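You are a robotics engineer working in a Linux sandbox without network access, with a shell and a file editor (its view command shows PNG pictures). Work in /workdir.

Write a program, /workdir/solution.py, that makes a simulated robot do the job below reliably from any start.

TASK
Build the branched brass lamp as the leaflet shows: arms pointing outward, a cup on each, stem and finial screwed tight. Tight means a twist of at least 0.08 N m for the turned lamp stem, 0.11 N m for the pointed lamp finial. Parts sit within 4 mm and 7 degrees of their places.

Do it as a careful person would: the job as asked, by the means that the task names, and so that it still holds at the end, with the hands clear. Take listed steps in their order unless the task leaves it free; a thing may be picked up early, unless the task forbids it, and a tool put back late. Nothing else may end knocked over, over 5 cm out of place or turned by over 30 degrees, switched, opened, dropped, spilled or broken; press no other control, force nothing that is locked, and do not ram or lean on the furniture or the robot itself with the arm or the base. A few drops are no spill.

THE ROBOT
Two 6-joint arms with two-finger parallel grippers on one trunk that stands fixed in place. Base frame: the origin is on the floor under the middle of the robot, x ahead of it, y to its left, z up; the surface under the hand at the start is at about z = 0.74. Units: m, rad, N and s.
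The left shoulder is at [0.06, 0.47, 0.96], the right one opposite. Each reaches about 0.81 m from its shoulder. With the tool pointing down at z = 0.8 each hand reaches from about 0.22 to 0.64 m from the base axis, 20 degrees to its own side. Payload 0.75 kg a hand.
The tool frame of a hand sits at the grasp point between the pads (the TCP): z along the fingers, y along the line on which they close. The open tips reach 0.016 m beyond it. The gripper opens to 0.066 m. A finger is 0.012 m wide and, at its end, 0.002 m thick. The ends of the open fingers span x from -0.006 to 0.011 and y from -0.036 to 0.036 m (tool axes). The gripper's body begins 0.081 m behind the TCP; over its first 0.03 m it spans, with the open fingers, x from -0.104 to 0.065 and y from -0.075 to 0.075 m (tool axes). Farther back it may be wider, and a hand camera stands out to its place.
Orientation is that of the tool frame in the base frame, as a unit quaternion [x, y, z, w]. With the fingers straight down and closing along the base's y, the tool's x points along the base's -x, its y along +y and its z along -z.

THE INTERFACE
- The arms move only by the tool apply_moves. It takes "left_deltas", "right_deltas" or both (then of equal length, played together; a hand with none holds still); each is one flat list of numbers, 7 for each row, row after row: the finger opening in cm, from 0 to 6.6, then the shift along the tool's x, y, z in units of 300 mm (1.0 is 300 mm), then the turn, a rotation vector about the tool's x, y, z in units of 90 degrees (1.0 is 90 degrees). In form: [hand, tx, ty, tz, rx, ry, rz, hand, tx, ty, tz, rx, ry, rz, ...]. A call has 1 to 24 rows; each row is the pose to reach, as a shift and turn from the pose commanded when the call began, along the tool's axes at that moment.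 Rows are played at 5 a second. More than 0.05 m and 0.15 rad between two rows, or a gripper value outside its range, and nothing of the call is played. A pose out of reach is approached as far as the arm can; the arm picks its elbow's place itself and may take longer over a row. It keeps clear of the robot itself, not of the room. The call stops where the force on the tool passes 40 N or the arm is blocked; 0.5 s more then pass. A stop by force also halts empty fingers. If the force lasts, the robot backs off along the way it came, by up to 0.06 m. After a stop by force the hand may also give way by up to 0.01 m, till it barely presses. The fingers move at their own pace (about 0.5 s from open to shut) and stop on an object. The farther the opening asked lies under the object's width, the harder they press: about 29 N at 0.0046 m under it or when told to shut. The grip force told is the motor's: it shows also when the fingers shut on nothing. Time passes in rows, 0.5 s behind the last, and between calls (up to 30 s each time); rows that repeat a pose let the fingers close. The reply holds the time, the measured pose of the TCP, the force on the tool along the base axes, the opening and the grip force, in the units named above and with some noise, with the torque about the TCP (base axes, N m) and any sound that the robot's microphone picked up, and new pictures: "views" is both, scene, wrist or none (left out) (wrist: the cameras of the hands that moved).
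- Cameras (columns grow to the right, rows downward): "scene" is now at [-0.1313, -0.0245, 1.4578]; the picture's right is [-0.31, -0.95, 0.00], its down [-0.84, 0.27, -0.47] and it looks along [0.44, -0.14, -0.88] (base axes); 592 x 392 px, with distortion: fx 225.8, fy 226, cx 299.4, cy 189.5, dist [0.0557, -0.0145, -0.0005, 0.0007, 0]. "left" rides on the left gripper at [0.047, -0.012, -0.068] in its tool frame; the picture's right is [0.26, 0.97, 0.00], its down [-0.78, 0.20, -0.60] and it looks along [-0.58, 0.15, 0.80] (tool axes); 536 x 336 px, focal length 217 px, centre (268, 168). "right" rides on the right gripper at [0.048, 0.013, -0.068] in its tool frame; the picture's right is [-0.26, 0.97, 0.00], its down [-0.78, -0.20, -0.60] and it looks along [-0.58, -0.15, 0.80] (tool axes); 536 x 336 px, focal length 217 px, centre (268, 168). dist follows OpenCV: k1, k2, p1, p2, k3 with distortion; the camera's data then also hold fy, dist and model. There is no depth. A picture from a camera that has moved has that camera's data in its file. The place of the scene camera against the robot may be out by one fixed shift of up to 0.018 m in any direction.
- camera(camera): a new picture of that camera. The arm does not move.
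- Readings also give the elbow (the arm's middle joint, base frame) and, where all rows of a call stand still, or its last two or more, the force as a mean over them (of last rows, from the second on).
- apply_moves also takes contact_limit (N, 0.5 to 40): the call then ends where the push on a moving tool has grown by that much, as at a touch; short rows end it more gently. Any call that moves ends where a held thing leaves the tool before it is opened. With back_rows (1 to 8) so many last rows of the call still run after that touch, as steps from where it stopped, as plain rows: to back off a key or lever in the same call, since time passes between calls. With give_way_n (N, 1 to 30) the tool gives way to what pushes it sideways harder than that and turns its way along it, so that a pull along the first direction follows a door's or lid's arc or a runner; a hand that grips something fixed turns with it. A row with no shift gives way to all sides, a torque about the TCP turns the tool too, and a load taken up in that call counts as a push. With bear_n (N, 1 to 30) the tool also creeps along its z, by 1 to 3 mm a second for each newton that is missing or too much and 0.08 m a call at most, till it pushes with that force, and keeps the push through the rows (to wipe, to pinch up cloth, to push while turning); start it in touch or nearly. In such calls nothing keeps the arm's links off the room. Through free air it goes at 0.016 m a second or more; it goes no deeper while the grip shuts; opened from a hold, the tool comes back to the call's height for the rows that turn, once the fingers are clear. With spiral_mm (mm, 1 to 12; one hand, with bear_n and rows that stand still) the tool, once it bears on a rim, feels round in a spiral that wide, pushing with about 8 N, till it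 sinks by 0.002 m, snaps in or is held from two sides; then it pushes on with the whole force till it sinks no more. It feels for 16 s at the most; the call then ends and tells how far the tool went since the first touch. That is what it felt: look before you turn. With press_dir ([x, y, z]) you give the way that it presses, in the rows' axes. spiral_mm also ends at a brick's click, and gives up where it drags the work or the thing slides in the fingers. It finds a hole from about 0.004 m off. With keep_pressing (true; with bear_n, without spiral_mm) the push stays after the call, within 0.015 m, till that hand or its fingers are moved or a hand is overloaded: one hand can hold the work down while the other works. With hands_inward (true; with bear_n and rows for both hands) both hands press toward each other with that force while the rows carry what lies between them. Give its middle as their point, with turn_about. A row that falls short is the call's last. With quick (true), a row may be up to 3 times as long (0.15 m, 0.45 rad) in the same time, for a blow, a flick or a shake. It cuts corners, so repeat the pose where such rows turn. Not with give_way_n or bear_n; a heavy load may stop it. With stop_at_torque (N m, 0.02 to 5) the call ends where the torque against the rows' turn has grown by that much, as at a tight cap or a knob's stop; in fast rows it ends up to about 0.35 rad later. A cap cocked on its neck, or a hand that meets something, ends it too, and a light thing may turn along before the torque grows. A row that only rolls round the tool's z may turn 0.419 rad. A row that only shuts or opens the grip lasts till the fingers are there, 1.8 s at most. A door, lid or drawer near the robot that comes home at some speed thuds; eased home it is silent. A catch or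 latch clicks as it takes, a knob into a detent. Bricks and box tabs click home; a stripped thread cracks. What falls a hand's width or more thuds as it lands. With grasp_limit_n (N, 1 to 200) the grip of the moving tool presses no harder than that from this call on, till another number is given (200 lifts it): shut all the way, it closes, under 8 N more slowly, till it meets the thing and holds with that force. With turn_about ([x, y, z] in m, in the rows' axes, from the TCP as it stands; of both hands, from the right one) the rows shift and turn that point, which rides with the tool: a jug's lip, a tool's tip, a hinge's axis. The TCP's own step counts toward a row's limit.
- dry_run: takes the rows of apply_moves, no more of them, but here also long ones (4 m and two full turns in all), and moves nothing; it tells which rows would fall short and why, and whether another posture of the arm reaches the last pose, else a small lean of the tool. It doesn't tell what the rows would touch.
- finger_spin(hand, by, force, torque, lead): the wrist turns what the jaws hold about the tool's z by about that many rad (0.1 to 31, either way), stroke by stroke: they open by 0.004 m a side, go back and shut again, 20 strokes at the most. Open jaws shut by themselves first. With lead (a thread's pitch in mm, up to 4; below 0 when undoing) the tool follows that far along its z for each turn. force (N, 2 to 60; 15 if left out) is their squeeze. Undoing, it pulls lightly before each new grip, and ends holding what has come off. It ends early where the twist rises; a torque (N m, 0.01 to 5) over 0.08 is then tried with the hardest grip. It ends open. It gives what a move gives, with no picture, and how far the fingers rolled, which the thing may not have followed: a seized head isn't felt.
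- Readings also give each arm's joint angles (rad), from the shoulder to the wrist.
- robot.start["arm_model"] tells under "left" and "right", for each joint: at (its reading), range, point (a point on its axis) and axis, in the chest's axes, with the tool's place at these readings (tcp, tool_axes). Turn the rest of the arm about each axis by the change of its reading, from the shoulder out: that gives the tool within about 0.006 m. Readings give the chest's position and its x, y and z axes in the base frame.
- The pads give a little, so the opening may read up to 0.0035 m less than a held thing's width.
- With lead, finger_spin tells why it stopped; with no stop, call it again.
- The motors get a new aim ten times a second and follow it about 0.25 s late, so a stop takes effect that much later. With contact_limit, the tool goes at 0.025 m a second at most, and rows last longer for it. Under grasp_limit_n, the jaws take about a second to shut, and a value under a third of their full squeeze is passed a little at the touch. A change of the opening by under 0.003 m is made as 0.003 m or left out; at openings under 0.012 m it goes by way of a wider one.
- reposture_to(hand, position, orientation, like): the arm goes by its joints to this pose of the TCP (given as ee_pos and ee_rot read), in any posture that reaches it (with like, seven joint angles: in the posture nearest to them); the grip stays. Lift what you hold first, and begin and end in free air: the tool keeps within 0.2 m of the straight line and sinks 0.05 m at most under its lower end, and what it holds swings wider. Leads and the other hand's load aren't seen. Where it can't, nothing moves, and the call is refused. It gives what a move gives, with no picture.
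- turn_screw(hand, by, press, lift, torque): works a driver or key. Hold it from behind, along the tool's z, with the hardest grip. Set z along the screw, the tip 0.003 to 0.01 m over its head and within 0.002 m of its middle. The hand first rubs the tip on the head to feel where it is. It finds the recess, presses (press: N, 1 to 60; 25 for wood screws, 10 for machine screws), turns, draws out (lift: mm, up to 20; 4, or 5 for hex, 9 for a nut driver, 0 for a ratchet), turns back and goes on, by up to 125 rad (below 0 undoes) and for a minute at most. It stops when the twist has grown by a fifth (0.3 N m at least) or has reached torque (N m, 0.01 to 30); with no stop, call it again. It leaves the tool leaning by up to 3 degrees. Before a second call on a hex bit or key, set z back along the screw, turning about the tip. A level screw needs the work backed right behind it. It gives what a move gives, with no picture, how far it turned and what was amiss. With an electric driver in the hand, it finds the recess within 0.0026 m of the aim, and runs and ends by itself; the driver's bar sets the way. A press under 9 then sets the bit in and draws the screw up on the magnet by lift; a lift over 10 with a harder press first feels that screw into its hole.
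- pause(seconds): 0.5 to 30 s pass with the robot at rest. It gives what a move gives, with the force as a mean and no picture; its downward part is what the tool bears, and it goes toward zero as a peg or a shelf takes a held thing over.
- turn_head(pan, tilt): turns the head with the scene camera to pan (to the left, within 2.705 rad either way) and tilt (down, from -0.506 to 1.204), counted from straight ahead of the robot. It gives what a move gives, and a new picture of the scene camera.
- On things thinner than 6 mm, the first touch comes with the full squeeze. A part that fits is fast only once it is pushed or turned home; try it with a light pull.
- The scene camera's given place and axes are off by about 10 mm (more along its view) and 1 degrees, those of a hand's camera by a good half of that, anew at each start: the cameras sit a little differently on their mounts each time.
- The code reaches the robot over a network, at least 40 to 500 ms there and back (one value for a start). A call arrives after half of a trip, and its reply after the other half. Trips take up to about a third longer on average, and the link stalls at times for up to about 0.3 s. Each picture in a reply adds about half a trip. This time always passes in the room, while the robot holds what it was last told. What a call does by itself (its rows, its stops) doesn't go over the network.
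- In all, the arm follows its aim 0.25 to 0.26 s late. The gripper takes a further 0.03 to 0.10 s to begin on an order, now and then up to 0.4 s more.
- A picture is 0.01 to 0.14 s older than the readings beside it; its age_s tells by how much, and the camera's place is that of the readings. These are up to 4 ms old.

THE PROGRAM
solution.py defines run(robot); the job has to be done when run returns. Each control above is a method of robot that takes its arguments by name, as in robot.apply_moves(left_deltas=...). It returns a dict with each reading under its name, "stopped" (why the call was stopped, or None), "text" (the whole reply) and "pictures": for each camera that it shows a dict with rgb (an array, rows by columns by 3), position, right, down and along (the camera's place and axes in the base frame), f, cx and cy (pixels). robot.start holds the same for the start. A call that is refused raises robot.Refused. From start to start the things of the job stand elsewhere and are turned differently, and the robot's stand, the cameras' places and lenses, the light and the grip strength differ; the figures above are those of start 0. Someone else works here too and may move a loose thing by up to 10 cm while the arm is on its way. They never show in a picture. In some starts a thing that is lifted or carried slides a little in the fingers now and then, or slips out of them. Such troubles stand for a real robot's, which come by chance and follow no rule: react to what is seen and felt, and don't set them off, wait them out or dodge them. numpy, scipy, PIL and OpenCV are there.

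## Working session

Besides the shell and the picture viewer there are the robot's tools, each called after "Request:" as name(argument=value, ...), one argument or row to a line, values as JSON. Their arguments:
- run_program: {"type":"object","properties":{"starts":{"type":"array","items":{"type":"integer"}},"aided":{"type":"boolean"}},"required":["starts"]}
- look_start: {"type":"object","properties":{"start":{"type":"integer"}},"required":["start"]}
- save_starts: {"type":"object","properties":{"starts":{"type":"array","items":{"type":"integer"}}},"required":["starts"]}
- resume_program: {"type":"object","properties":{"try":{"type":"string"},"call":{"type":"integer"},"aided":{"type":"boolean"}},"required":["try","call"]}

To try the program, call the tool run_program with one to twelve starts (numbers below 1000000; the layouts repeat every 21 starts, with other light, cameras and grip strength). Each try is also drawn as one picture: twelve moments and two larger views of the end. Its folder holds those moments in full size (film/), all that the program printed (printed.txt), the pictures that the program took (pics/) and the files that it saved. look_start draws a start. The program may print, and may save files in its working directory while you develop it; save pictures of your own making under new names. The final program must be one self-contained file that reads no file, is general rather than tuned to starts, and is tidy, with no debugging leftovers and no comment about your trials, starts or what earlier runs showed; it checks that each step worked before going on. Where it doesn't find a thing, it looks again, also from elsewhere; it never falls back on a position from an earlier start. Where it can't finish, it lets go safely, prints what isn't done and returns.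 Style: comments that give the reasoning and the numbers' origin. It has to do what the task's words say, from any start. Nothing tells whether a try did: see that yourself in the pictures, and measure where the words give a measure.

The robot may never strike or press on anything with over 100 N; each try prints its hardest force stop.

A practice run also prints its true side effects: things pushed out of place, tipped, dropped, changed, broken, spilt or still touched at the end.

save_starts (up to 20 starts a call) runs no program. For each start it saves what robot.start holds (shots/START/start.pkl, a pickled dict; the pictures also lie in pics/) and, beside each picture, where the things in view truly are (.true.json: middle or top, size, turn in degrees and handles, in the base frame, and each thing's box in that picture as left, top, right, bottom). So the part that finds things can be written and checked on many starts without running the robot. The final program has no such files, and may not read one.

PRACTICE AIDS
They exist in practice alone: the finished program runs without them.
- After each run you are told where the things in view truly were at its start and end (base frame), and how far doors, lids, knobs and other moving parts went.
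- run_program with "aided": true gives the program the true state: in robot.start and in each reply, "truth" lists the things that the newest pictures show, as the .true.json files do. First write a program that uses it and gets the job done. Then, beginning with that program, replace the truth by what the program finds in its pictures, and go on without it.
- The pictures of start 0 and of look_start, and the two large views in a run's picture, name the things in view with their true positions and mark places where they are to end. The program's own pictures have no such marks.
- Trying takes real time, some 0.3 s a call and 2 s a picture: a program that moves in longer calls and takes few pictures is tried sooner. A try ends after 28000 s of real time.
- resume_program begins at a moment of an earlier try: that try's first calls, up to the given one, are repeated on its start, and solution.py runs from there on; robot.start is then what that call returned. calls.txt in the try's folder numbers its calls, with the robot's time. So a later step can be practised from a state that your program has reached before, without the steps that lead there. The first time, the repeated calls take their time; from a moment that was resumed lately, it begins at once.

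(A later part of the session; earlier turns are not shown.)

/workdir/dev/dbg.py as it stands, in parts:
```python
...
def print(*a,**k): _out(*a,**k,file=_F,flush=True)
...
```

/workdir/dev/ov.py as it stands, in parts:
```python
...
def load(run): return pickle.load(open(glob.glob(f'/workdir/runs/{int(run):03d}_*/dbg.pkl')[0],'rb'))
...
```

```bash
cd /workdir/dev; cat p5_room.py p6_job.py
```

```text
# ----------------------------------------------------------------------------
# Keeping clear of things
# ----------------------------------------------------------------------------

def hand_boxes(width):
    """The hand as boxes (lower corner, upper corner) in the tool frame."""
    half = width / MM / 2
    finger = [(-4, 9, 0, 4, 9, 16), (-8, 11, 1, 9, -3, 9), (-14, 16, 2, 16, -20, -3), (-27, 21, 3, 22, -70, -20)]
    boxes = [(x0, x1, *sorted([side * (half + y0), side * (half + y1)]), z0, z1)
             for x0, x1, y0, y1, z0, z1 in finger for side in (1, -1)]
    boxes += [(-22, 22, -75, 75, -95, -70),  # the rail that the fingers run on
              (22, 68, -40, 40, -130, -62),  # the camera
              (-104, 45, -50, 50, -140, -92),  # the motor and its bracket
              (-50, 50, -50, 50, -250, -140)]  # the wrist
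    return np.reshape(boxes, (-1, 3, 2)).transpose(0, 2, 1) * MM


class Room:
    """Distances from a hand, and what it holds, to the table and to a cloud of points."""
    FAR = 30 * MM

    def __init__(self, cloud, width, held=None, local=None):
        self.cloud = cloud
        self.bodies = [(np.eye(4), hand_boxes(width))]
        if held is not None:
            self.bodies.append((local, np.array([[held.low, held.high]])))

    def at(self, T):
        gap = self.FAR
        for local, boxes in self.bodies:
            U = T @ local
            middle, half = boxes.mean(1), (boxes[:, 1] - boxes[:, 0]) / 2
            lowest = (carry(U, middle)[:, 2] - half @ abs(U[2, :3])).min()
            points = carry(inverse(U), self.cloud[self.cloud[:, 2] > lowest - self.FAR])
            points = points[((points > boxes.min((0, 1)) - self.FAR) & (points < boxes.max((0, 1)) + self.FAR)).all(1)]
            outside = abs(points[:, None] - middle) - half
            apart = np.linalg.norm(np.maximum(outside, 0), axis=2) + np.minimum(outside.max(2), 0)
            gap = min(gap, lowest - TABLE, apart.min(initial=gap))
        return gap


def drawn_in(arm, T):
    """The pose, brought toward the shoulder as far as the arm needs."""
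    inward = unit((SHOULDER[arm.side] - T[:3, 3]) * [1, 1, 0])
    for distance in np.arange(0, 0.25, 0.01):
        if arm.reaches(pose(inward * distance) @ T, bend=0.4):
            return pose(inward * distance) @ T
    return T


def best_route(arm, goal, room):
    """The shortest of a few routes (straight, over the top, round by the shoulder's side) that keeps clear."""
    start, best = arm.pose, None
    routes = [[goal]]
    for height in max(start[2, 3], goal[2, 3]) + np.array([0, 0.03, 0.06, 0.1, 0.15]):
        first, last = (drawn_in(arm, raised(T, height - T[2, 3])) for T in (start, goal))
        aside = pose((first + last)[:3, 3] / 2 + 0.1 * unit((SHOULDER[arm.side] - last[:3, 3]) * [1, 1, 0]), first[:3, :3])
        routes += [[first, last, goal], [first, aside, last, goal]]
    # The arm cuts corners and sags by some mm, so a route should be 20 mm clear, or as clear as its ends.
    ends = room.at(start), room.at(goal)
    for route in routes:
        try:
            path = [forward(arm.side, q + arm.offset) for a, b in zip([start] + route, route) for q in arm.line(a, b, 15 * MM)]
        except Trouble:
            continue
        away = [np.linalg.norm(np.array(path)[:, :3, 3] - T[:3, 3], axis=1) for T in (start, goal)]
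        wanted = np.minimum(20 * MM, np.minimum(ends[0] + 0.3 * away[0], ends[1] + 0.3 * away[1]))
        gaps = np.array([room.at(T) for T in path])
        cost = len(path) + 8 * max(0, (wanted - gaps).max()) / MM
        if gaps.min() > min(5 * MM, *ends) - 1.5 * MM and (best is None or cost < best[0]):
            best = cost, route
            if (wanted - gaps).max() < MM:
                break
    if best is None:
        raise Trouble(f"the {arm.side} hand has no free way to {np.round(goal[:3, 3], 3)}")
    return best[1]


# ----------------------------------------------------------------------------
# The job
# ----------------------------------------------------------------------------

class Part(Thing):
    """`anchor` is the point of it that comes to `pad` (tool frame) between the fingers, where it is `width` wide.
    The hand may look along any of `spins` and lean by any of `leans` about the line on which it closes.
    It goes on `base` at `seat`, and first meets its peg or socket `entry` above that."""

    def __init__(self, name, shape, anchor, width, spins, leans, pad=(0, 0, 0), base=None, seat=None, entry=0, tight=None):
        super().__init__(name, shape)
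        self.width, self.base, self.seat, self.entry, self.tight = width * MM, base, seat, entry * MM, tight
        self.grips = [(hand_pose(np.array(anchor) * MM, spin * DEG, lean * DEG) @ pose(-np.array(pad) * MM), abs(lean))
                      for spin in spins for lean in leans]

    @property
    def goal(self):
        return self.base.pose @ self.seat


ALL_ROUND = range(0, 360, 15)
THREAD_PITCH = 1.25 * MM

# Upright hands reach 0.58 m from their shoulders, so only near the robot's middle can both work on the lamp.
# With a socket toward the left shoulder, no arm hangs over the robot's platform or needs a roll that the wrist lacks.
SITE = upright([0.282, 0.012, TABLE], 120 * DEG)
PLATFORM_EDGE, PLATFORM_TOP = 0.19, 0.83
PARK = {"left": hand_pose([0.32, 0.38, 1.02], -20 * DEG), "right": hand_pose([0.32, -0.38, 1.02], 20 * DEG)}


def spaced(xs, ys, yaws, rest):
    """The pose `rest`, turned by each yaw and brought to each x and y."""
    poses = np.repeat([[upright([0, 0, 0], yaw) @ rest for yaw in yaws]], len(xs) * len(ys), 0)
    poses[:, :, :2, 3] += np.reshape(np.meshgrid(xs, ys), (2, -1)).T[:, None]
    return poses.reshape(-1, 4, 4)


def misfit(T, goal):
    """How far a pose is from its goal: sideways, upward, and in tilt."""
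    shift = T[:3, 3] - goal[:3, 3]
    return np.hypot(*shift[:2]), shift[2], np.linalg.norm(np.cross(T[:3, 2], goal[:3, 2]))


class Job:
    def __init__(self, robot):
        self.link = Link(robot)
        self.left, self.right = Arm(self.link, "left"), Arm(self.link, "right")
        small, wide = (0, 6, -6, 12, -12, 20, -20, 30, -30), (0, 8, -8, 15, -15, 22, -22, 30, -30, 40, -40)
        self.foot = Part("foot", FOOT, (0, 0, 82.5), 7.7, ALL_ROUND, wide, pad=(2.5, 0, 10))
        self.stem = Part("stem", STEM, (0, 0, 40), 25, ALL_ROUND, small,
                         base=self.foot, seat=pose(UP * HUB_TOP), entry=11, tight=0.08)
        self.dish = Part("dish", DISH, (0, 0, 25), 21.5, ALL_ROUND, small[:5],
                         base=self.stem, seat=pose(UP * SHOULDER_HEIGHT), entry=33)
        self.finial = Part("finial", FINIAL, (0, 0, 36), 23, ALL_ROUND, small,
                           base=self.stem, seat=pose(UP * (SHOULDER_HEIGHT + DISH_HEIGHT)), entry=11, tight=0.11)
        # An arm is held by its flat sides, with the camera over the pin and so away from the stem.
        self.branches = [Part(f"arm {k + 1}", ARM, (20, 0, 21), 10, (180,), (0,), base=self.foot, entry=19,
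                              seat=upright(SOCKET_RADIUS * heading(k * 120 * DEG) + UP * HUB_TOP, k * 120 * DEG)) for k in range(3)]
        self.cups = [Part(f"cup {k + 1}", CUP, (0, 0, 36), 48, ALL_ROUND, small, base=branch, seat=pose(PIN), entry=10)
                     for k, branch in enumerate(self.branches)]
        self.arm_tray = Part("arm tray", ARM_TRAY, (-5, 98, 10), 4, (0, 180), wide, pad=(2.5, 0, 13))
        self.stem_tray = Thing("stem tray", STEM_TRAY)
        self.parts = [self.stem, *self.branches, *self.cups, self.dish, self.finial]
        self.scene = Scene([self.left, self.right], [self.arm_tray, self.stem_tray, self.foot, *self.parts])
        self.packing = {  # where the kit's trays hold their parts (mm)
            self.arm_tray: [*[(p, (4, y, 27), 0) for p, y in zip(self.branches, (55, 0, -55))],
                            *[(p, (-60, y, 5), 0) for p, y in zip(self.cups, (62, 0, -62))]],
            self.stem_tray: [(self.stem, (58, 40, 5), 0), (self.finial, (58, -40, 5), 0), (self.dish, (-42, 0, 5), np.pi)]}
        self.leaflet = 0.6
        self.done = []

    # -- getting about --------------------------------------------------------

    def held_by(self, arm):
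        return next((thing for thing in self.scene.things if thing.parent is arm), None)

    def room(self, arm, but=(), width=None, held=None, local=None):
        """Besides the things there are the robot's platform and the leaflet, which leans back by about 25 degrees."""
        y, s = np.reshape(np.meshgrid(np.arange(-0.7, 0.5, 0.015), np.arange(0, 0.2, 0.015)), (2, -1))
        clouds = [np.c_[PLATFORM_EDGE - s, y, PLATFORM_TOP + 0 * s], np.c_[PLATFORM_EDGE + 0 * s, y, PLATFORM_TOP - s],
                  np.c_[self.leaflet + 0.55 * s, y, TABLE + 1.4 * s]]
        if held is None and self.held_by(arm):
            held, local = self.held_by(arm), self.held_by(arm).local
        clouds += [carry(t.pose, t.shape.cloud) for t in self.scene.known() if t is not held and t not in but]
        return Room(np.concatenate(clouds), arm.width if width is None else width, held and held.shape, local)

    def travel(self, arm, goal, but=()):
        arm.move(*best_route(arm, goal, self.room(arm, but)))

    def park(self, arm):
        if np.linalg.norm(arm.pose[:3, 3] - PARK[arm.side][:3, 3]) > 0.03:
            self.travel(arm, PARK[arm.side])

    def take_turn(self, arm):
        """One hand works at a time: near the other one, the robot leaves out moves."""
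        self.park(self.left if arm is self.right else self.right)

    # -- looking --------------------------------------------------------------

    def look(self, arm, *things):
        """Takes a picture, and gives those of the things that it shows where they were expected."""
        picture = self.scene.picture(arm)
        return [thing for thing in things if self.scene.check(arm, picture, thing)]

    def view(self, arm, target, distance, yaw):
        """Looks along yaw, with the target in the middle of the picture's half that the fingers leave free."""
        for lean in np.array([10, 20, 30, 40]) * DEG:
            T = hand_pose([0, 0, 0], yaw + SENSE[arm.side] * 15 * DEG, lean)  # the cameras squint outward by 15 degrees
            T[:3, 3] = target - carry(T @ arm.mount, distance * unit(np.array([0, -0.33, 1])))
            if arm.reaches(T):
                break
        self.travel(arm, drawn_in(arm, T))

    def resting_poses(self, thing, middle, reach):
        step = min(10 * MM, thing.shape.radius / 5)
        xs, ys = (c + np.arange(-reach, reach + MM, step) for c in middle[:2])
        if thing in self.packing:
            return spaced(xs, ys, np.arange(-48, 49, 8) * DEG, pose(UP * TABLE))
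        return spaced(xs, ys, np.arange(0, thing.shape.period + 1e-3, 15 * DEG), pose(UP * (TABLE + (thing is not self.foot) * 2.5 * MM)))

    def find(self, arm, thing, near=None):
        """Searches for a thing from several sides; first for what it stood on, which may have been moved with it."""
        near = thing.place if near is None else near
        outward = bearing(near - SHOULDER[arm.side])
        for yaw, more in ((outward / 3, 0), (outward, 0.03), (0, 0.1), (outward + 0.7, 0), (outward - 0.7, 0), (outward, 0.12)):
            self.view(arm, np.r_[near[:2], TABLE], 0.24 + thing.shape.radius + more, yaw)
            picture = self.scene.picture(arm)
            under = thing
            while isinstance(under.parent, Thing):
                under = under.parent
            for each in dict.fromkeys((under, thing)):
                found = each.local is not None and self.scene.check(arm, picture, each)
                if not found:
                    flat = each in self.packing or each is self.foot
                    found = self.scene.hunt(arm, picture, each, self.resting_poses(each, near, 0.22),
                                            spread(0, 0.3, 0.2, 0) if flat else spread(0, 3, 2, 0))
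            if found:
                return
        raise Trouble(f"the {thing.name} can't be found")

    def survey(self):
        """Each hand finds how its camera sits and where its tray is; the foot, seen by both, ties them together."""
        for arm in (self.left, self.right):
            self.park(arm)
        for arm, tray, y in ((self.left, self.arm_tray, 0.13), (self.right, self.stem_tray, -0.32)):
            self.take_turn(arm)
            self.scene.picture(arm, calibrate=True)
            self.find(arm, tray, np.array([0.51, y, TABLE]))
            for part, place, yaw in self.packing[tray]:
                self.scene.put(part, tray, tray.pose @ upright(np.array(place) * MM, yaw), spread(2, 0.5, 1, 2))
            self.view(arm, tray.place, 0.27, SENSE[arm.side] * 30 * DEG)
            self.look(arm, tray, *[part for part, _, _ in self.packing[tray]])
            # The foot stands between the trays.
            self.find(arm, self.foot, self.foot.place if self.foot.local is not None else tray.place - [0.02, 0.23, 0])
        self.leaflet = 20 * MM + max(carry(tray.pose, tray.shape.cloud)[:, 0].max() for tray in self.packing)

    # -- taking hold ----------------------------------------------------------

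    def choose_grip(self, arm, part, goals, opening=OPEN, lift=45 * MM):
        """The hand's pose on the part and the best of the part's goals: within reach and clear of things
        at both ends, with as little lean and wrist roll as can be."""
        here, choices = self.room(arm, [part], opening), []
        for grip, lean in part.grips:
            T = part.pose @ grip
            if arm.reaches(T, raised(T, lift)):
                choices.append((lean + 2 * abs(arm.joints_for(T)[5]), grip))
        best = None
        for cost, grip in sorted(choices, key=lambda choice: choice[0]):
            if best and cost > best[0]:
                break
            gap = here.at(part.pose @ grip)
            end = gap > 0 and self.choose_end(arm, part, grip, goals, opening)
            if end and (not best or cost + crowding(gap) + end[0] < best[0]):
                best = cost + crowding(gap) + end[0], grip, end[1]
        if best is None:
            raise Trouble(f"the {arm.side} hand has no way to take the {part.name}")
        return best[1:]

    def choose_end(self, arm, part, grip, goals, opening=OPEN):
        room, best = self.room(arm, [part], opening), None
        room.bodies = room.bodies[:1]
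        ends = [(2 * abs(arm.joints_for(goal @ grip)[5]), goal) for goal in goals
                if arm.reaches(goal @ grip, raised(goal @ grip, part.entry + 12 * MM), bend=0.4)]
        for cost, goal in sorted(ends, key=lambda end: end[0]):
            if best and cost > best[0]:
                break
            gap = room.at(goal @ grip)
            if gap > 0 and (not best or cost + crowding(gap) < best[0]):
                best = cost + crowding(gap), goal
        return best

    def seats(self, part):
        """The part's seat, and for a round one all its turns."""
        return [part.goal @ upright([0, 0, 0], a * DEG) for a in (ALL_ROUND if part.shape is not ARM else [0])]

    def grasp(self, arm, part, goals, opening=OPEN):
        """Closes the fingers on the part, looking at it from ever closer. Gives the goal that suits the grip."""
        for _ in range(4):
            grip, goal = self.choose_grip(arm, part, goals, opening)
            if arm.opening != OPEN:
                arm.grip(OPEN)
            self.travel(arm, drawn_in(arm, raised(part.pose @ grip, 55 * MM)))
            if part in self.look(arm, *filter(None, [part.parent, part])) and arm.reaches(part.pose @ grip, bend=0.3):
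                break
            self.find(arm, part)
        else:
            raise Trouble(f"the {part.name} isn't where it is looked for")
        arm.opening = opening
        self.close_on(arm, part, lambda: part.pose @ grip)
        return goal

    def close_on(self, arm, part, aim):
        for _ in range(3):
            arm.settle(aim())
            if part not in self.look(arm, part):
                raise Trouble(f"the {part.name} isn't between the fingers")
            miss = abs(untwist(inverse(aim()) @ arm.pose))
            if miss[1] < 1 * MM and miss[:3].max() < 2 * MM and miss[3:].max() < 1.5 * DEG:
                break
        arm.grip(0)
        if not self.holds(arm, part):
            raise Trouble(f"the fingers closed to {arm.width / MM:.1f} mm on the {part.name}")

    @staticmethod
    def holds(arm, part):
        """The pads give, so the opening reads up to 3.5 mm less than the width."""
        return max(1.5 * MM, part.width - 5 * MM) < arm.width < part.width + 2.5 * MM

    def let_go(self, arm, rise=45 * MM):
        arm.grip(OPEN)
        arm.move(drawn_in(arm, raised(arm.pose, rise)))

    # -- moving the foot and the tray -----------------------------------------

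    def shift(self, arm, thing, goals, opening, lifted):
        """Takes a thing along the table to one of the goals, and looks where it has got to."""
        goal = self.grasp(arm, thing, goals, opening)
        start, grip = thing.pose, inverse(thing.pose) @ arm.pose
        try:
            if lifted:
                # The soft joints sag by some 25 mm under the foot; each move makes up for most of the last one's sag.
                for _ in range(5):
                    arm.move(raised(start @ grip, 9 * MM), step=4 * MM)
                    if arm.pose[2, 3] > (start @ grip)[2, 3] + 5 * MM:
                        break
                corner = pose([goal[0, 3], start[1, 3], TABLE], start[:3, :3])
                arm.move(*[raised(T @ grip, 7 * MM) for T in (corner, goal)], step=12 * MM)
                for _ in range(3):
                    arm.move(raised(goal @ grip, -2 * MM), step=3 * MM)
            else:
                arm.move(goal @ grip, step=8 * MM)
                arm.move(goal @ grip)
        finally:
            now = arm.pose @ inverse(grip)
            self.scene.put(thing, None, upright([*now[:2, 3], TABLE], bearing(now[:3, 0])), spread(6, 0.3, 0.2, 7))
            arm.grip(opening)
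            arm.move(drawn_in(arm, raised(arm.pose, 50 * MM)))
            arm.grip(OPEN)
        self.find(arm, thing)

    def place_foot(self):
        """Brings the foot to the site; its three sockets are alike, so the nearest third of a turn will do."""
        for _ in range(4):
            yaw = wrap(bearing(self.foot.pose[:3, 0]) - bearing(SITE[:3, 0]), FOOT.period)
            if misfit(self.foot.pose, SITE)[0] < 9 * MM and abs(yaw) < 12 * DEG:
                return
            self.take_turn(self.right)
            goal = upright(SITE[:3, 3], bearing(self.foot.pose[:3, 0]) - yaw)
            self.shift(self.right, self.foot, [goal], OPEN, lifted=True)
        raise Trouble("the foot doesn't get to where both hands reach it")

    def in_reach(self, tray_pose, margin):
        """Whether the left hand could lift the arms out with the tray at this pose, and `margin` farther off."""
        away = pose(unit((tray_pose[:3, 3] - SHOULDER["left"]) * [1, 1, 0]) * margin)
        return all(self.left.reaches(raised(away @ tray_pose @ part.local @ part.grips[0][0], 45 * MM))
                   for part in self.branches if part.parent is self.arm_tray)

    def fetch_tray(self):
        """An arm can only go into its socket from an upright hand. Where that doesn't reach, the tray is drawn nearer."""
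        for _ in range(4):
            if self.in_reach(self.arm_tray.pose, 0):
                return
            x, y = self.arm_tray.place[:2]
            goals = (upright([max(min(x, 0.47), x - 0.25 * by), y + by, TABLE], 3 * DEG) for by in np.arange(0.02, 0.35, 0.01))
            goal = next((T for T in goals if self.in_reach(T, 12 * MM)), None)
            if goal is None:
                break
            self.take_turn(self.left)
            self.shift(self.left, self.arm_tray, [goal], 20 * MM, lifted=False)
        raise Trouble("the arms can't be brought within reach")

    def return_tray(self, home):
        """Pushes the tray back; it stops up to 15 mm short and beyond, to pass clear of the lamp's foot."""
        goal = pose([np.clip(0.505 - home[0, 3], 0, 0.012), 0.012, 0]) @ home
        for _ in range(4):
            if misfit(self.arm_tray.pose, home)[0] < 32 * MM and abs(wrap(bearing(self.arm_tray.pose[:3, 0]) - bearing(home[:3, 0]))) < 18 * DEG:
                return
            self.take_turn(self.left)
            self.shift(self.left, self.arm_tray, [goal], 20 * MM, lifted=False)
        raise Trouble("the arm tray isn't back in its place")

    # -- putting parts together -----------------------------------------------

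    def lamp(self):
        return [self.foot] + [part for part in self.done if part.shape in (STEM, ARM)]

    def pick(self, arm, part):
        self.grasp(arm, part, self.seats(part))
        self.scene.put(part, arm, part.pose, spread(1.5, 1.5, 2.5, 2))
        arm.move(raised(arm.pose, 28 * MM), step=5 * MM)
        self.look_at_held(arm, part)

    def look_at_held(self, arm, part, *others):
        """A held part may slide at any time, so its pose in the hand is found afresh in each picture."""
        if not self.holds(arm, part):
            raise Trouble(f"the {part.name} has slipped out of the fingers")
        picture = self.scene.picture(arm)
        for doubt in (spread(0.7, 0.7, 1, 0.7), spread(4, 5, 8, 4)):
            self.scene.loosen(part, doubt)
            if self.scene.check(arm, picture, part):
                return [thing for thing in others if self.scene.check(arm, picture, thing)]
        raise Trouble(f"the {part.name} isn't seen in the hand")

    def insert(self, arm, part):
        """Lines the held part up over its seat and lowers it; tells how far above its seat it stopped."""
        end = self.choose_end(arm, part, inverse(part.local), self.seats(part))
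        if not end:
            raise Trouble(f"the {part.name} is held so that it can't be brought to its seat")
        spin = inverse(part.goal) @ end[1]

        def over(height):
            return raised(part.goal @ spin, height) @ inverse(part.local)

        # The held part hides its seat, so the lamp is first looked at from beside, on the camera's side.
        beside = over(part.entry + 30 * MM)
        beside = drawn_in(arm, pose(beside[:3, 1] * SENSE[arm.side] * (part.shape.radius + 20 * MM)) @ beside)
        self.travel(arm, beside)
        if self.foot not in self.look_at_held(arm, part, *self.lamp()):
            raise Trouble("the lamp isn't where it was")
        self.travel(arm, drawn_in(arm, over(part.entry + 15 * MM)))
        for _ in range(5):
            arm.settle(over(part.entry + 4 * MM), rise=10 * MM, within=0.5 * MM)
            self.look_at_held(arm, part, *self.lamp())
            off, _, tilt = misfit(part.pose, part.goal)
            if off < 0.6 * MM and tilt < 1 * DEG:
                break
        arm.move(over(-2 * MM), step=2 * MM)
        self.look_at_held(arm, part, *self.lamp())
        return misfit(part.pose, part.goal)[1]

    def inspect(self, arm, part):
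        """Finds a part's pose on the lamp afresh; gives how far it is from its seat."""
        self.scene.put(part, part.base, part.pose, spread(2, 3, 3, 4))
        if part not in self.look(arm, *self.lamp(), part):
            self.find(arm, part)
        return misfit(part.pose, part.goal)

    def mount(self, arm, part):
        self.take_turn(arm)
        self.pick(arm, part)
        self.insert(arm, part)
        self.scene.put(part, part.base, part.pose, spread(1, 1, 1, 1))
        self.let_go(arm)
        self.inspect(arm, part)
        if part.tight:
            self.screw(arm, part)
        self.done.append(part)

    def twist_felt(self, arm):
        return self.link.call("pause", seconds=0.5)[arm.side + "_wrist_torque"][2]

    def screw(self, arm, part):
        """Turns the part in strokes of nearly a whole turn, each from a fresh, centred grip."""
        def wound_back():
            T = hand_pose(carry(part.pose, part.grips[0][0][:3, 3]), 0)
            return T @ pose(axes=turn_z(-2.8 - SENSE[arm.side] * (backward(arm.side, T)[5] - arm.offset[5])))

        self.travel(arm, drawn_in(arm, raised(wound_back(), 30 * MM)), but=[part])
        for _ in range(12):
            self.close_on(arm, part, wound_back)
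            start, tight = arm.reading[5], False
            if arm.roll(5.3, 0.225, THREAD_PITCH, stop_at_torque=0.15):
                tight = self.tighten(arm, part)
            turned_by = abs(arm.reading[5] - start)
            arm.grip(OPEN)
            arm.roll(-turned_by, 0.4)
            self.scene.loosen(part, spread(0.3, 1, 0.5, 0))
            self.scene.loosen(self.foot, spread(1, 0, 0, 5 if tight else 1))
            self.look(arm, *self.lamp(), part)
            if tight:
                arm.move(drawn_in(arm, raised(arm.pose, 45 * MM)))
                return
        raise Trouble(f"the {part.name} doesn't get tight")

    def tighten(self, arm, part):
        """Turns on in small steps. The twist rises slowly to a hard stop, where the foot turns along at about
        0.3 N m, which keeps the thread from being overdone. The wrist's own friction is about 0.05 N m."""
        beyond = 0
        while SENSE[arm.side] * arm.reading[5] < 2.92:
            arm.roll(0.045, 0.03)
            felt = self.twist_felt(arm) - 0.05
            beyond += felt > part.tight + 0.07
            if beyond >= 6 or felt > part.tight + 0.18:
                return True
        return False

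    def build(self):
        self.survey()
        home = self.arm_tray.pose
        self.fetch_tray()
        self.place_foot()
        self.mount(self.right, self.stem)
        for part in self.branches + self.cups:
            self.mount(self.left, part)
        self.return_tray(home)
        for part in (self.dish, self.finial):
            self.mount(self.right, part)
        self.park(self.right)


def crowding(gap):
    """What a narrow gap costs, in degrees of lean."""
    return 3 * max(0, 10 - gap / MM)


def run(robot):
    job = Job(robot)
    try:
        job.build()
    except Trouble as trouble:
        print("Not done:", trouble)
```

```bash
cd /workdir/dev; cat dbg.py e13.py ov.py lib.py mk.sh; ls ../runs; ls ../shots | head -30
```

```text
import pickle, time, traceback
np.set_printoptions(precision=1,suppress=True,linewidth=170)
_out=print; _F=open('dbg.txt','w')
def print(*a,**k): _out(*a,**k,file=_F,flush=True)
LOG=[]; T0=time.process_time(); STATE={}
_call=Link.call
def _logcall(s,name,**k):
    o=_call(s,name,**k); LOG.append((name,k,o)); STATE['truth']=o.get('truth') or STATE.get('truth')
    ex=[l for l in o['text'].split('\n') if l and not l.startswith(('left','right','time','chest','head','picture','Pic'))]
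    if o.get('stopped') or any('sound' in l or 'heard' in l or 'allow' in l or 'short' in l for l in ex): print(f'  #{len(LOG)} {name}',(o.get('stopped') or '')[:70],' | '.join(ex)[:200])
    return o
Link.call=_logcall
_Fit=Fit.__init__
def _fit(s,*a,**k): _Fit(s,*a,**k); STATE['fit']=s; STATE.setdefault('all',[]).append(s)
Fit.__init__=_fit
KEY={'foot':'foot','stem':'turned','dish':'dish','finial':'finial','arm':'curved','cup':'cup','arm tray':'arm tray','stem tray':'stem tray'}
def truth_of(t):
    c=carry(t.pose,t.shape.middle); L=[x for x in STATE.get('truth') or [] if KEY[t.name.rstrip(' 123')] in x['name']]
    if not L: return ''
    x=min(L,key=lambda x:np.linalg.norm(c-x['centre'])); return f" err{(c-x['centre'])*1e3} tilt {x['tilt']}"
_pic=Scene.picture
def _picture(s,arm,calibrate=False):
    N=arm.mount; STATE['pics']=STATE.get('pics',[]); p=_pic(s,arm,calibrate)
    STATE['pics'].append(dict(call=len(LOG),side=arm.side,width=arm.width,mount=arm.mount,items=[]))
    print(f"#{len(LOG)} pic{len(STATE['pics'])-1} {arm.side[0]} t{arm.link.reply['time']:.0f} at{arm.pose[:3,3]*1e3} w{arm.width*1e3:.1f} F{arm.link.reply[arm.side+'_ft_force']}",f"mount{untwist(inverse(N)@arm.mount)[:3]*1e3} {STATE['fit'].match:.2f}" if calibrate else '')
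    return p
Scene.picture=_picture
def _after(s,arm,t,ok,T,tag):
    f=STATE['fit']; d=untwist(inverse(T)@f.T)*np.repeat([1e3,1/DEG],3) if T is not None else ''
    STATE['pics'][-1]['items'].append((t.name,f.T if tag=='check' or t.local is None else inverse(arm.pose@arm.mount)@t.pose,ok))
    rel=''
    if ok and getattr(t,'base',None) and t.base.local is not None and np.linalg.norm(t.place-t.goal[:3,3])<0.06:
        e=inverse(t.goal)@t.pose; rel=f" SEAT{e[:3,3]*1e3}{turn_of(e[:3,:3])/DEG if t.shape is ARM else e[:2,2]/DEG}"
    print(f"     {tag} {t.name} {'ok' if ok else 'NO'} m{f.match:.2f} n{f.count} d{d}{truth_of(t) if ok else ''}{rel}")
_check,_hunt=Scene.check,Scene.hunt
def check(s,arm,p,t):
    T=s.expected(arm,t)[0]; ok=_check(s,arm,p,t); _after(s,arm,t,ok,T,'check'); return ok
def hunt(s,arm,p,t,*a):
    STATE['all']=[]; ok=_hunt(s,arm,p,t,*a); STATE['fit']=max(STATE['all']+[STATE['fit']][:not STATE['all']],key=lambda f:f.match*f.count/(f.count+20)); _after(s,arm,t,ok,None,'hunt'); return ok
Scene.check,Scene.hunt=check,hunt
def traced(cls,name,show=False):
    f=getattr(cls,name)
    def g(s,*a,**k):
        if not show: print(f"== #{len(LOG)} {name}",*[x.name for x in a if isinstance(x,Thing)],f'cpu{time.process_time()-T0:.0f}')
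        r=f(s,*a,**k)
        if show: print(f'   {name} ->',r)
        return r
    setattr(cls,name,g)
for n in ('survey','shift','pick','insert','screw','find','inspect','press','recover','review'):
    if hasattr(Job,n): traced(Job,n)
traced(Job,'twist_felt',True)
def run(robot):
    job=Job(robot); STATE['job']=job
    try: globals().get('main',lambda j:j.run() if hasattr(j,'run') else j.build())(job)
    except Exception: print(traceback.format_exc(limit=-3)[-700:]); _out(traceback.format_exc(limit=-1)[-200:])
    finally:
        print('offsets',job.left.offset/DEG,job.right.offset/DEG,'calls',len(LOG),'pics',len(STATE.get('pics',[])),f'cpu{time.process_time()-T0:.0f}')
        pickle.dump(dict(start=robot.start,log=LOG,pics=STATE.get('pics')),open('dbg.pkl','wb'))
def main(j):
    j.survey(); j.fetch_tray(); j.place_foot(); j.mount(j.right,j.stem); j.mount(j.left,j.branches[0])
from lib import *
# ov.py run cols size|0 idx...
def load(run): return pickle.load(open(glob.glob(f'/workdir/runs/{int(run):03d}_*/dbg.pkl')[0],'rb'))
SH={'foot':FOOT,'stem':STEM,'dish':DISH,'finial':FINIAL,'arm':ARM,'cup':CUP,'arm tray':ARM_TRAY,'stem tray':STEM_TRAY}
def picture_of(D,i):
    p=D['pics'][i]; pic=Picture(D['log'][p['call']-1][2]['pictures'][p['side']]); pic.free=~pic.covered([(fingers_shape(p['width']),inverse(p['mount']))],4); return pic,p
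if __name__=='__main__':
    D=load(sys.argv[1]); size=float(sys.argv[3]); ims=[]; idx=[int(a) for a in sys.argv[4:]]
    for i in idx:
        pic,p=picture_of(D,i); items=list({n:(SH[n.rstrip(' 123')],T) for n,T,ok in p['items']}.values()) or [(fingers_shape(p['width']),inverse(p['mount']))]
        ims.append(draw(pic,items,size if size>10 else None,scale=size))
    mont(ims,'/workdir/view/a.png',int(sys.argv[2]),1,labels=[str(i) for i in idx])
import pickle,sys,time,glob,json
from mont import mont
exec(''.join(open(f'/workdir/dev/{p}.py').read() for p in('p1_geom','p2_arm','p3_shape','p4_see','p5_room','p6_job')))
np.set_printoptions(precision=2,suppress=True,linewidth=170)
def draw(picture,items,size=None,pad=12,mask=True,scale=1.0):
    im=np.clip(picture.soft[...,::-1],0,255).astype(np.uint8); uv=[];col=[]
    for k,(shape,T) in enumerate(items):
        o=Outline(picture,shape,T,[it for j,it in enumerate(items) if j!=k]); uv.append(o.pixels); col+=[(255,255,0) if r else (255,0,128) for r in o.rim]
    uv=np.concatenate(uv); lo=np.zeros(2,int)
    if mask: im[(cv2.dilate(picture.free.astype(np.uint8),np.ones((3,3)))>0)&~picture.free]=(0,255,0)
    if size and len(uv):
        lo=np.maximum(uv.min(0).astype(int)-pad,0); hi=uv.max(0).astype(int)+pad; im=im[lo[1]:hi[1],lo[0]:hi[0]]; scale=size/max(im.shape[:2])
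    im=cv2.resize(np.ascontiguousarray(im),None,fx=scale,fy=scale,interpolation=cv2.INTER_CUBIC)
    for p,c in zip(uv,col):
        q=np.rint((p-lo+0.5)*scale-0.5).astype(int); cv2.circle(im,(q[0],q[1]),1 if scale>1.3 else 0,c,-1)
    return im
def grid(xs,ys,yaws,rest):
    x,y,a=[g.ravel() for g in np.meshgrid(xs,ys,yaws)]
    T=np.tile(np.eye(4),(len(x),1,1)); T[:,0,3],T[:,1,3]=x,y; T[:,0,0]=T[:,1,1]=np.cos(a); T[:,1,0]=np.sin(a); T[:,0,1]=-np.sin(a)
    return T@rest
class FakeRobot:
    def __init__(s,start): s.start=start
cd /workdir/dev; cat p1_geom.py p2_arm.py p3_shape.py p4_see.py p5_room.py p6_job.py "$@" > ../solution.py; python3 -c "import ast;ast.parse(open('../solution.py').read())"
002_start0
003_start0
004_start0
005_start0
006_start0
007_start0
007_start1
007_start2
008_start0
009_start0
010_start0
011_start0
012_start0
013_start0
014_start0
015_start0
016_start0
017_start0
018_start0
019_start1
020_start1
021_start1
0
1
10
11
12
13
14
15
16
17
18
19
2
3
4
5
6
7
8
9
```

```bash
cd /workdir; tail -48 runs/021_start1/dbg.txt | cut -c1-200; tail -25 runs/021_start1/calls.txt | cut -c1-200
```

```text
     check stem ok m0.87 n284 d[-0.1  0.1 -0.5  0.   0.  -0. ] err[-9.8  2.9  0. ] tilt 0 SEAT[ 0. -0. -0.][-0.  -0.1]
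== #139 pick arm 1 cpu8
#142 pic34 l t308 at[483.4 209.7 835.6] w66.0 F[-7.7, 3.5, 1.0] 
     check arm tray ok m0.62 n603 d[-0.2 -0.6 -0.2  0.1  1.7  0.1] err[-10.8   1.5   0.5] tilt 0
     check arm 1 ok m0.94 n126 d[ 0.3  0.   0.9 -0.1  0.5  0.3] err[-11.    2.1  -0.9] tilt 0
#147 pic35 l t319 at[486.2 210.4 787.5] w66.0 F[0.6, -0.4, 2.7] 
     check arm 1 ok m0.90 n184 d[ 0.6  0.2  0.8  0.3 -0.2  0. ] err[-10.6   2.   -0.7] tilt 0
#150 pic36 l t324 at[484.5 211.3 810.2] w9.5 F[0.1, 0.1, -5.9] 
     check arm 1 ok m0.94 n143 d[ 0.3 -0.  -1.1 -1.2 -0.9  0.6] err[-10.4   2.6  -1.1] tilt 1
== #150 insert arm 1 cpu8
#153 pic37 l t335 at[210.2  21.9 884. ] w9.5 F[1.7, -1.6, 1.7] 
     check arm 1 ok m0.84 n134 d[-0.1 -0.4  1.  -0.1  0.6  0.3] err[-7.7  2.5 -0.5] tilt 2
     check foot ok m0.83 n164 d[ 0.6 -0.  -0.3  0.5  0.1 -0.4] err[-7.7  2.   0.5] tilt 0
     check stem NO m0.00 n0 d[-1.5  1.3  0.7 -0.1 -0.1 -2.6]
#159 pic38 l t348 at[268.1  49.2 860.4] w9.5 F[0.1, -2.1, 2.2] 
     check arm 1 ok m0.79 n139 d[-0.2  0.4  0.5  1.1  0.5 -0.2] err[-8.2  0.5  0. ] tilt 0 SEAT[-0.7  0.3 25. ][0.8 0.9 0.1]
     check foot ok m0.86 n77 d[-0.   0.7  0.9  0.5  0.3  0.1] err[-7.8  2.   0.6] tilt 0
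     check stem ok m0.71 n67 d[-0.4  0.2 -0.3  0.1  0.  -0. ] err[-7.9  2.  -0.1] tilt 0 SEAT[ 0.   0.1 -0.2][-0.1 -0.1]
#164 pic39 l t358 at[267.8  48.7 859.1] w9.5 F[0.8, -0.4, 1.6] 
     check arm 1 ok m0.86 n136 d[ 0.1  1.3  0.4  0.1 -0.  -1.2] err[-7.9  0.1  0.2] tilt 1 SEAT[-0.8  1.8 23.8][ 0.2  0.2 -1.1]
     check foot ok m0.88 n76 d[-0.5 -0.1  0.6  0.4  0.1  0.3] err[-7.7  2.   0.6] tilt 0
     check stem ok m0.70 n69 d[ 0.2 -0.4 -0.4  0.1 -0.4 -0. ] err[-7.8  2.  -0.2] tilt 0 SEAT[ 0.   0.1 -0.3][-0.1  0. ]
#166 pic40 l t362 at[268.4  49.9 858.6] w9.5 F[0.9, -2.0, 1.5] 
     check arm 1 ok m0.85 n130 d[-0.4 -1.   0.2 -0.2  3.2  0.6] err[-8.   1.4 -0.9] tilt 3 SEAT[-0.2 -0.6 23.5][-0.3  3.   0.8]
     check foot ok m0.84 n81 d[ 0.3 -0.2  0.   0.3  0.3 -0. ] err[-7.6  2.1  0.6] tilt 0
     check stem ok m0.76 n67 d[-0.5  0.4 -0.2  0.4  0.5 -0. ] err[-7.8  1.9 -0.3] tilt 0 SEAT[ 0.   0.2 -0.3][-0.1 -0.1]
#168 pic41 l t366 at[268.4  49.1 859.5] w9.5 F[1.0, -1.9, 1.7] 
     check arm 1 ok m0.84 n132 d[-0.   1.   0.2 -0.1  0.1 -1. ] err[-8.5  1.1  0. ] tilt 0 SEAT[ 0.   1.2 23.6][-0.   0.2 -1. ]
     check foot ok m0.94 n72 d[ 0.   0.2  0.4  0.4 -0.1  0. ] err[-7.6  2.1  0.6] tilt 0
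     check stem ok m0.75 n65 d[-0.1  0.  -0.4  0.3  0.   0. ] err[-7.7  1.9 -0.3] tilt 0 SEAT[ 0.   0.2 -0.4][-0.1 -0. ]
#173 pic42 l t376 at[270.7  49.5 858. ] w9.5 F[-0.5, -0.3, 1.9] 
     check arm 1 ok m0.85 n131 d[-0.   0.2 -0.1  0.1  0.  -0.2] err[-7.7  1.2 -0.5] tilt 0 SEAT[-0.6 -1.2 22. ][0.1 0.1 0.1]
     check foot ok m0.87 n78 d[-0.  -0.3  0.3  0.4  0.2 -0. ] err[-7.5  2.1  0.6] tilt 0
     check stem ok m0.68 n80 d[ 0.   0.  -0.   0.1 -0.1  0. ] err[-7.7  1.9 -0.4] tilt 0 SEAT[ 0.   0.2 -0.5][-0.1 -0. ]
#175 pic43 l t381 at[268.6  50.7 835.8] w9.6 F[-1.1, 2.9, 5.3] 
     check arm 1 NO m0.34 n139 d[-0.9 -0.4 -2.9  1.4 -1.6  0.1]
     check arm 1 NO m0.41 n128 d[-5.6 -3.  -8.2  1.9 18.   3.3]
Traceback (most recent call last):
  File "solution.py", line 1343, in g
    r=f(s,*a,**k)
  File "solution.py", line 1213, in insert
    self.look_at_held(arm, part, *self.lamp())
    ~~~~~~~~~~~~~~~~~^^^^^^^^^^^^^^^^^^^^^^^^^
  File "solution.py", line 1187, in look_at_held
    raise Trouble(f"the {part.name} isn't seen in the hand")
<run_path>.Trouble: the arm 1 isn't seen in the hand

offsets [-0.2  0.2 -0.2 -0.2  3.  -0. ] [ 1.4  0.5 -0.6 -2.4  1.1  2. ] calls 175 pics 44 cpu9
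151 329.9 s apply_moves
152 333.9 s apply_moves
153 334.9 s apply_moves
154 337.0 s apply_moves
155 339.4 s apply_moves
156 341.9 s apply_moves
157 344.2 s apply_moves
158 346.6 s apply_moves
159 347.6 s apply_moves
160 350.2 s apply_moves
161 352.6 s apply_moves
162 355.0 s apply_moves
163 357.4 s apply_moves
164 358.3 s apply_moves
165 361.0 s apply_moves
166 362.0 s apply_moves
167 364.6 s apply_moves
168 365.6 s apply_moves
169 368.2 s apply_moves
170 370.6 s apply_moves
171 373.0 s apply_moves
172 375.4 s apply_moves
173 376.4 s apply_moves
174 379.8 s apply_moves
175 380.8 s apply_moves
```

View /workdir/view/a.png

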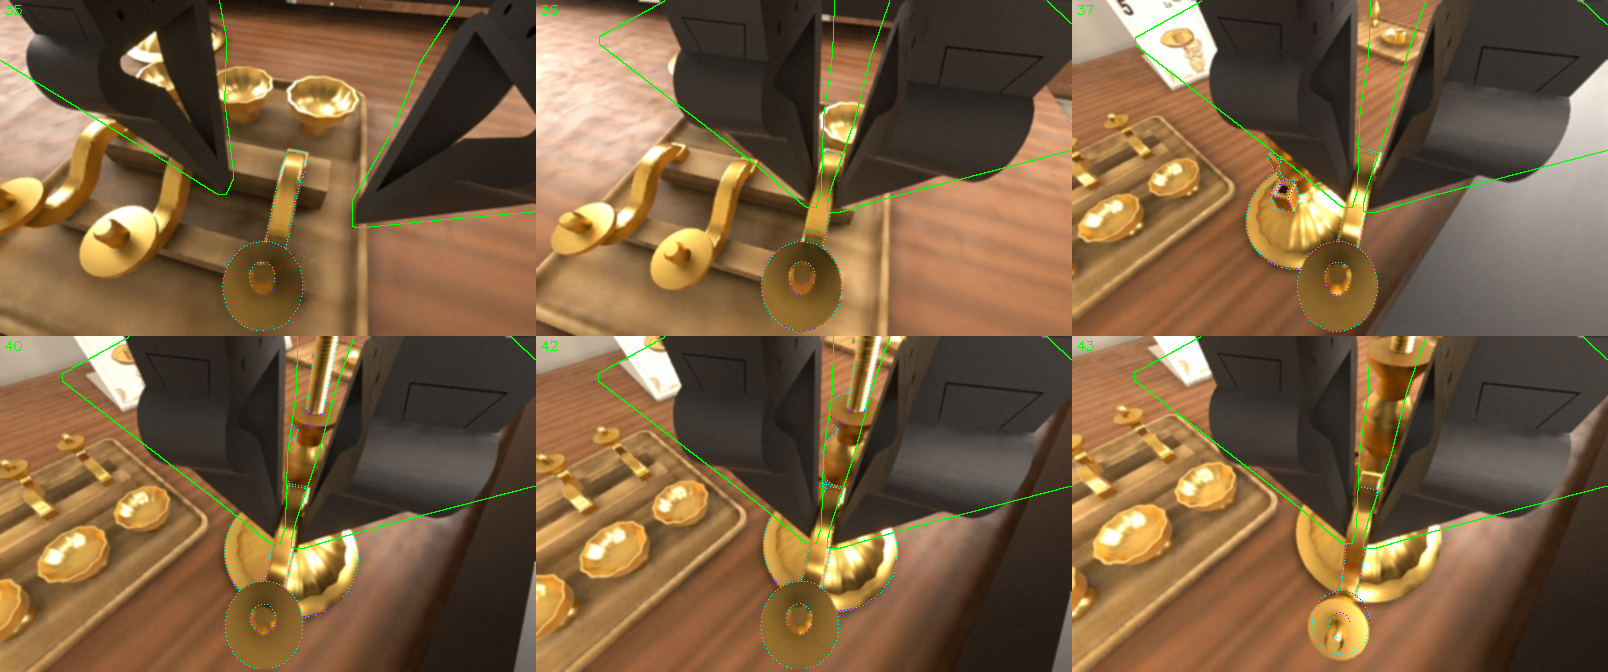

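```bash
cd /workdir/dev; cat > t1.py <<'E'
from ov import *
D=load(21); L=D['log']
for i in list(range(96,112))+list(range(157,175)):
    n,k,o=L[i]; s='left' if 'left_deltas' in k else 'right'
    rows=np.reshape(k.get(s+'_deltas',[0]*7),(-1,7))
    print(i+1,s[0],len(rows),'last',rows[-1,1:4]*300,rows[-1,4:]*90,'pos',np.array(o[s+'_ee_pos'])*1e3,'F',o[s+'_ft_force'],'T',o[s+'_wrist_torque'],o[s+'_grasp_force'])
E
python3 t1.py; grep -n "insert\|screw" ../runs/021_start1/dbg.txt
```

```text
97 r 1 last [0. 0. 0.] [0. 0. 0.] pos [292.8  12.9 863.2] F [0.6, 1.2, 2.8] T [-0.18, 0.13, 0.02] 0.0
98 r 8 last [-0.27 -0.11  2.04] [ 0.36 -0.55  0.46] pos [292.3  12.3 861.8] F [0.7, 1.4, 2.2] T [-0.17, 0.13, 0.0] 0.0
99 r 1 last [0. 0. 0.] [0. 0. 0.] pos [292.3  12.3 861.8] F [1.1, 1.2, 2.6] T [-0.17, 0.14, 0.01] 0.1
100 r 2 last [0. 0. 0.] [0. 0. 0.] pos [292.1  12.5 860.3] F [-2.5, -5.3, 2.5] T [0.15, -0.1, 0.02] 32.9
101 r 24 last [0.   0.   1.05] [  0.     0.   303.67] pos [292.8  12.3 858.9] F [1.3, 1.8, 8.0] T [-0.31, 0.04, 0.1] 33.4
102 r 2 last [0. 0. 0.] [0. 0. 0.] pos [293.   11.8 857. ] F [-2.0, -3.9, -0.7] T [0.09, -0.1, 0.01] 0.1
103 r 14 last [ 0.  0. -0.] [   0.      0.   -303.21] pos [292.7  10.8 855. ] F [-1.5, -3.7, -0.4] T [0.14, -0.11, 0.0] 0.0
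104 r 1 last [0. 0. 0.] [0. 0. 0.] pos [292.9  10.7 855. ] F [-1.7, -4.7, 0.9] T [0.13, -0.15, 0.01] 0.1
105 r 9 last [ 0.31 -0.09  0.62] [-0.03 -0.26 -0.45] pos [292.3  12.9 860.1] F [1.0, 2.6, 2.0] T [-0.14, 0.1, -0.02] 0.0
106 r 1 last [0. 0. 0.] [0. 0. 0.] pos [292.3  12.9 860.1] F [0.6, 1.5, 2.5] T [-0.14, 0.12, -0.04] 0.0
107 r 2 last [0. 0. 0.] [0. 0. 0.] pos [292.7  12.9 858.5] F [-3.1, -6.0, 2.7] T [0.29, -0.13, -0.01] 32.4
108 r 24 last [0.   0.   1.05] [  0.     0.   303.67] pos [292.8  13.  857.7] F [-3.4, -4.6, 1.9] T [0.24, 0.06, 0.01] 33.1
109 r 2 last [0. 0. 0.] [0. 0. 0.] pos [292.6  12.7 855.6] F [-1.8, -1.7, 1.0] T [0.11, -0.07, 0.0] 0.0
110 r 14 last [ 0.  0. -0.] [   0.      0.   -303.49] pos [293.1  11.9 854.3] F [-0.5, -1.1, 1.0] T [-0.07, -0.04, 0.05] 0.0
111 r 1 last [0. 0. 0.] [0. 0. 0.] pos [293.1  11.9 854.3] F [-0.9, -2.8, 0.6] T [0.09, -0.09, 0.0] 0.1
112 r 9 last [ 0.09  0.26 -0.02] [ 0.    0.25 -0.16] pos [293.   13.3 858. ] F [1.3, 1.3, 3.1] T [-0.14, 0.16, -0.04] 0.0
158 l 8 last [-0.26 -0.3   1.43] [-0.22 -0.15 -0.12] pos [270.9  39.9 860.8] F [0.1, -0.7, 1.2] T [0.14, 0.09, 0.02] 33.2
159 l 1 last [0. 0. 0.] [0. 0. 0.] pos [270.9  39.9 860.8] F [0.1, -2.1, 2.2] T [0.17, 0.09, 0.03] 32.6
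160 l 8 last [ 0.52 -0.52  0.94] [-0.73  0.69  0.2 ] pos [269.5  40.1 859.6] F [0.3, -0.8, 1.4] T [0.12, 0.09, 0.04] 33.0
161 l 8 last [-0.32  0.35  0.11] [ 0.16 -0.15  0.01] pos [271.   39.8 860.2] F [-0.1, -1.1, 2.0] T [0.06, 0.08, -0.01] 33.1
162 l 8 last [ 0.5  -0.52  0.53] [-0.17  0.03  0.11] pos [270.1  40.8 857.9] F [-0.2, 0.8, 2.4] T [0.1, 0.08, 0.01] 32.7
163 l 8 last [-0.72 -0.19 -1.21] [ 0.1  -0.17 -0.11] pos [270.1  39.  860. ] F [0.2, -0.4, 2.4] T [0.11, 0.1, 0.02] 32.8
164 l 1 last [0. 0. 0.] [0. 0. 0.] pos [270.1  39.  860. ] F [0.8, -0.4, 1.6] T [0.1, 0.13, 0.02] 33.4
165 l 8 last [0.2  1.3  0.45] [-0.17  0.07 -1.09] pos [270.7  39.8 859.6] F [0.5, -2.1, 1.9] T [0.11, 0.08, 0.03] 32.7
166 l 1 last [0. 0. 0.] [0. 0. 0.] pos [270.7  39.8 859.6] F [0.9, -2.0, 1.5] T [0.11, 0.11, 0.05] 33.1
167 l 8 last [-0.63  0.01  0.06] [0.27 3.03 0.72] pos [270.9  39.4 859.8] F [0.4, -1.0, 1.7] T [0.13, 0.11, 0.05] 33.0
168 l 1 last [0. 0. 0.] [0. 0. 0.] pos [270.9  39.4 859.8] F [1.0, -1.9, 1.7] T [0.08, 0.12, 0.05] 33.1
169 l 8 last [-0.15  0.76  0.44] [ 0.12  0.16 -1.01] pos [271.7  39.7 857.6] F [1.1, -0.3, 1.5] T [0.12, 0.02, 0.03] 33.0
170 l 8 last [-0.01 -0.02 -1.36] [ 0.15 -0.09 -0.02] pos [271.2  39.7 861.3] F [-0.3, 0.1, 2.8] T [0.1, 0.12, 0.01] 33.8
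171 l 8 last [-0.19  0.37  1.58] [-0.05  0.11 -0.04] pos [273.3  39.8 858.6] F [0.4, -1.7, 1.8] T [0.1, 0.11, 0.04] 33.2
172 l 8 last [ 0.4  -1.13 -0.6 ] [ 0.03 -0.08 -0.09] pos [273.2  39.6 858.3] F [-0.3, 0.0, 1.4] T [0.14, 0.12, 0.03] 33.2
173 l 1 last [0. 0. 0.] [0. 0. 0.] pos [273.2  39.6 858.3] F [-0.5, -0.3, 1.9] T [0.1, 0.1, 0.02] 33.0
174 l 12 last [ 0.62 -3.24 23.9 ] [0.07 0.09 0.02] pos [271.3  41.  836.8] F [-0.5, 2.0, 5.7] T [0.12, 0.04, 0.0] 32.9
175 l 1 last [0. 0. 0.] [0. 0. 0.] pos [271.2  41.  836.3] F [-1.1, 2.9, 5.3] T [0.15, 0.03, 0.0] 33.2
57:== #75 insert stem cpu5
74:== #93 screw stem cpu6
111:== #150 insert arm 1 cpu8
142:  File "solution.py", line 1213, in insert
```

```bash
cd /workdir; ls runs/021_start1 runs/021_start1/film; python3 - <<'E'
import pickle
D=pickle.load(open('/workdir/runs/021_start1/dbg.pkl','rb'))
for i in (172,174):
    for t in D['log'][i][2]['truth']:
        if 'curved' in t['name'] or 'foot' in t['name']: print(i+1,t)
E
```

```text
runs/021_start1:
calls.txt
dbg.pkl
dbg.txt
film
film.png
pics
printed.txt
solution.py

runs/021_start1/film:
00_0s.png
01_23s.png
02_50s.png
03_70s.png
04_93s.png
05_115s.png
06_148s.png
07_178s.png
08_227s.png
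09_270s.png
10_342s.png
11_381s.png
173 {'name': 'brass lamp foot', 'centre': [0.295, 0.011, 0.783], 'size': [0.128, 0.128, 0.087], 'yaw': -93.0, 'tilt': 0, 'foot_top_z': [0.74, 0.827]}
173 {'name': 'curved lamp arm', 'centre': [0.27, 0.063, 0.844], 'size': [0.083, 0.026, 0.049], 'yaw': 118.0, 'tilt': 0, 'foot_top_z': [0.819, 0.868]}
173 {'name': 'curved lamp arm', 'centre': [0.513, 0.154, 0.773], 'size': [0.083, 0.026, 0.049], 'yaw': 2.0, 'tilt': 0, 'foot_top_z': [0.748, 0.797]}
173 {'name': 'curved lamp arm', 'centre': [0.515, 0.099, 0.773], 'size': [0.083, 0.026, 0.049], 'yaw': 2.0, 'tilt': 0, 'foot_top_z': [0.748, 0.797]}
175 {'name': 'brass lamp foot', 'centre': [0.295, 0.011, 0.783], 'size': [0.128, 0.128, 0.087], 'yaw': -93.0, 'tilt': 0, 'foot_top_z': [0.74, 0.827]}
175 {'name': 'curved lamp arm', 'centre': [0.269, 0.063, 0.818], 'size': [0.083, 0.026, 0.049], 'yaw': 118.0, 'tilt': 35, 'foot_top_z': [0.774, 0.861]}
175 {'name': 'curved lamp arm', 'centre': [0.513, 0.154, 0.773], 'size': [0.083, 0.026, 0.049], 'yaw': 2.0, 'tilt': 0, 'foot_top_z': [0.748, 0.797]}
175 {'name': 'curved lamp arm', 'centre': [0.515, 0.099, 0.773], 'size': [0.083, 0.026, 0.049], 'yaw': 2.0, 'tilt': 0, 'foot_top_z': [0.748, 0.797]}
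```

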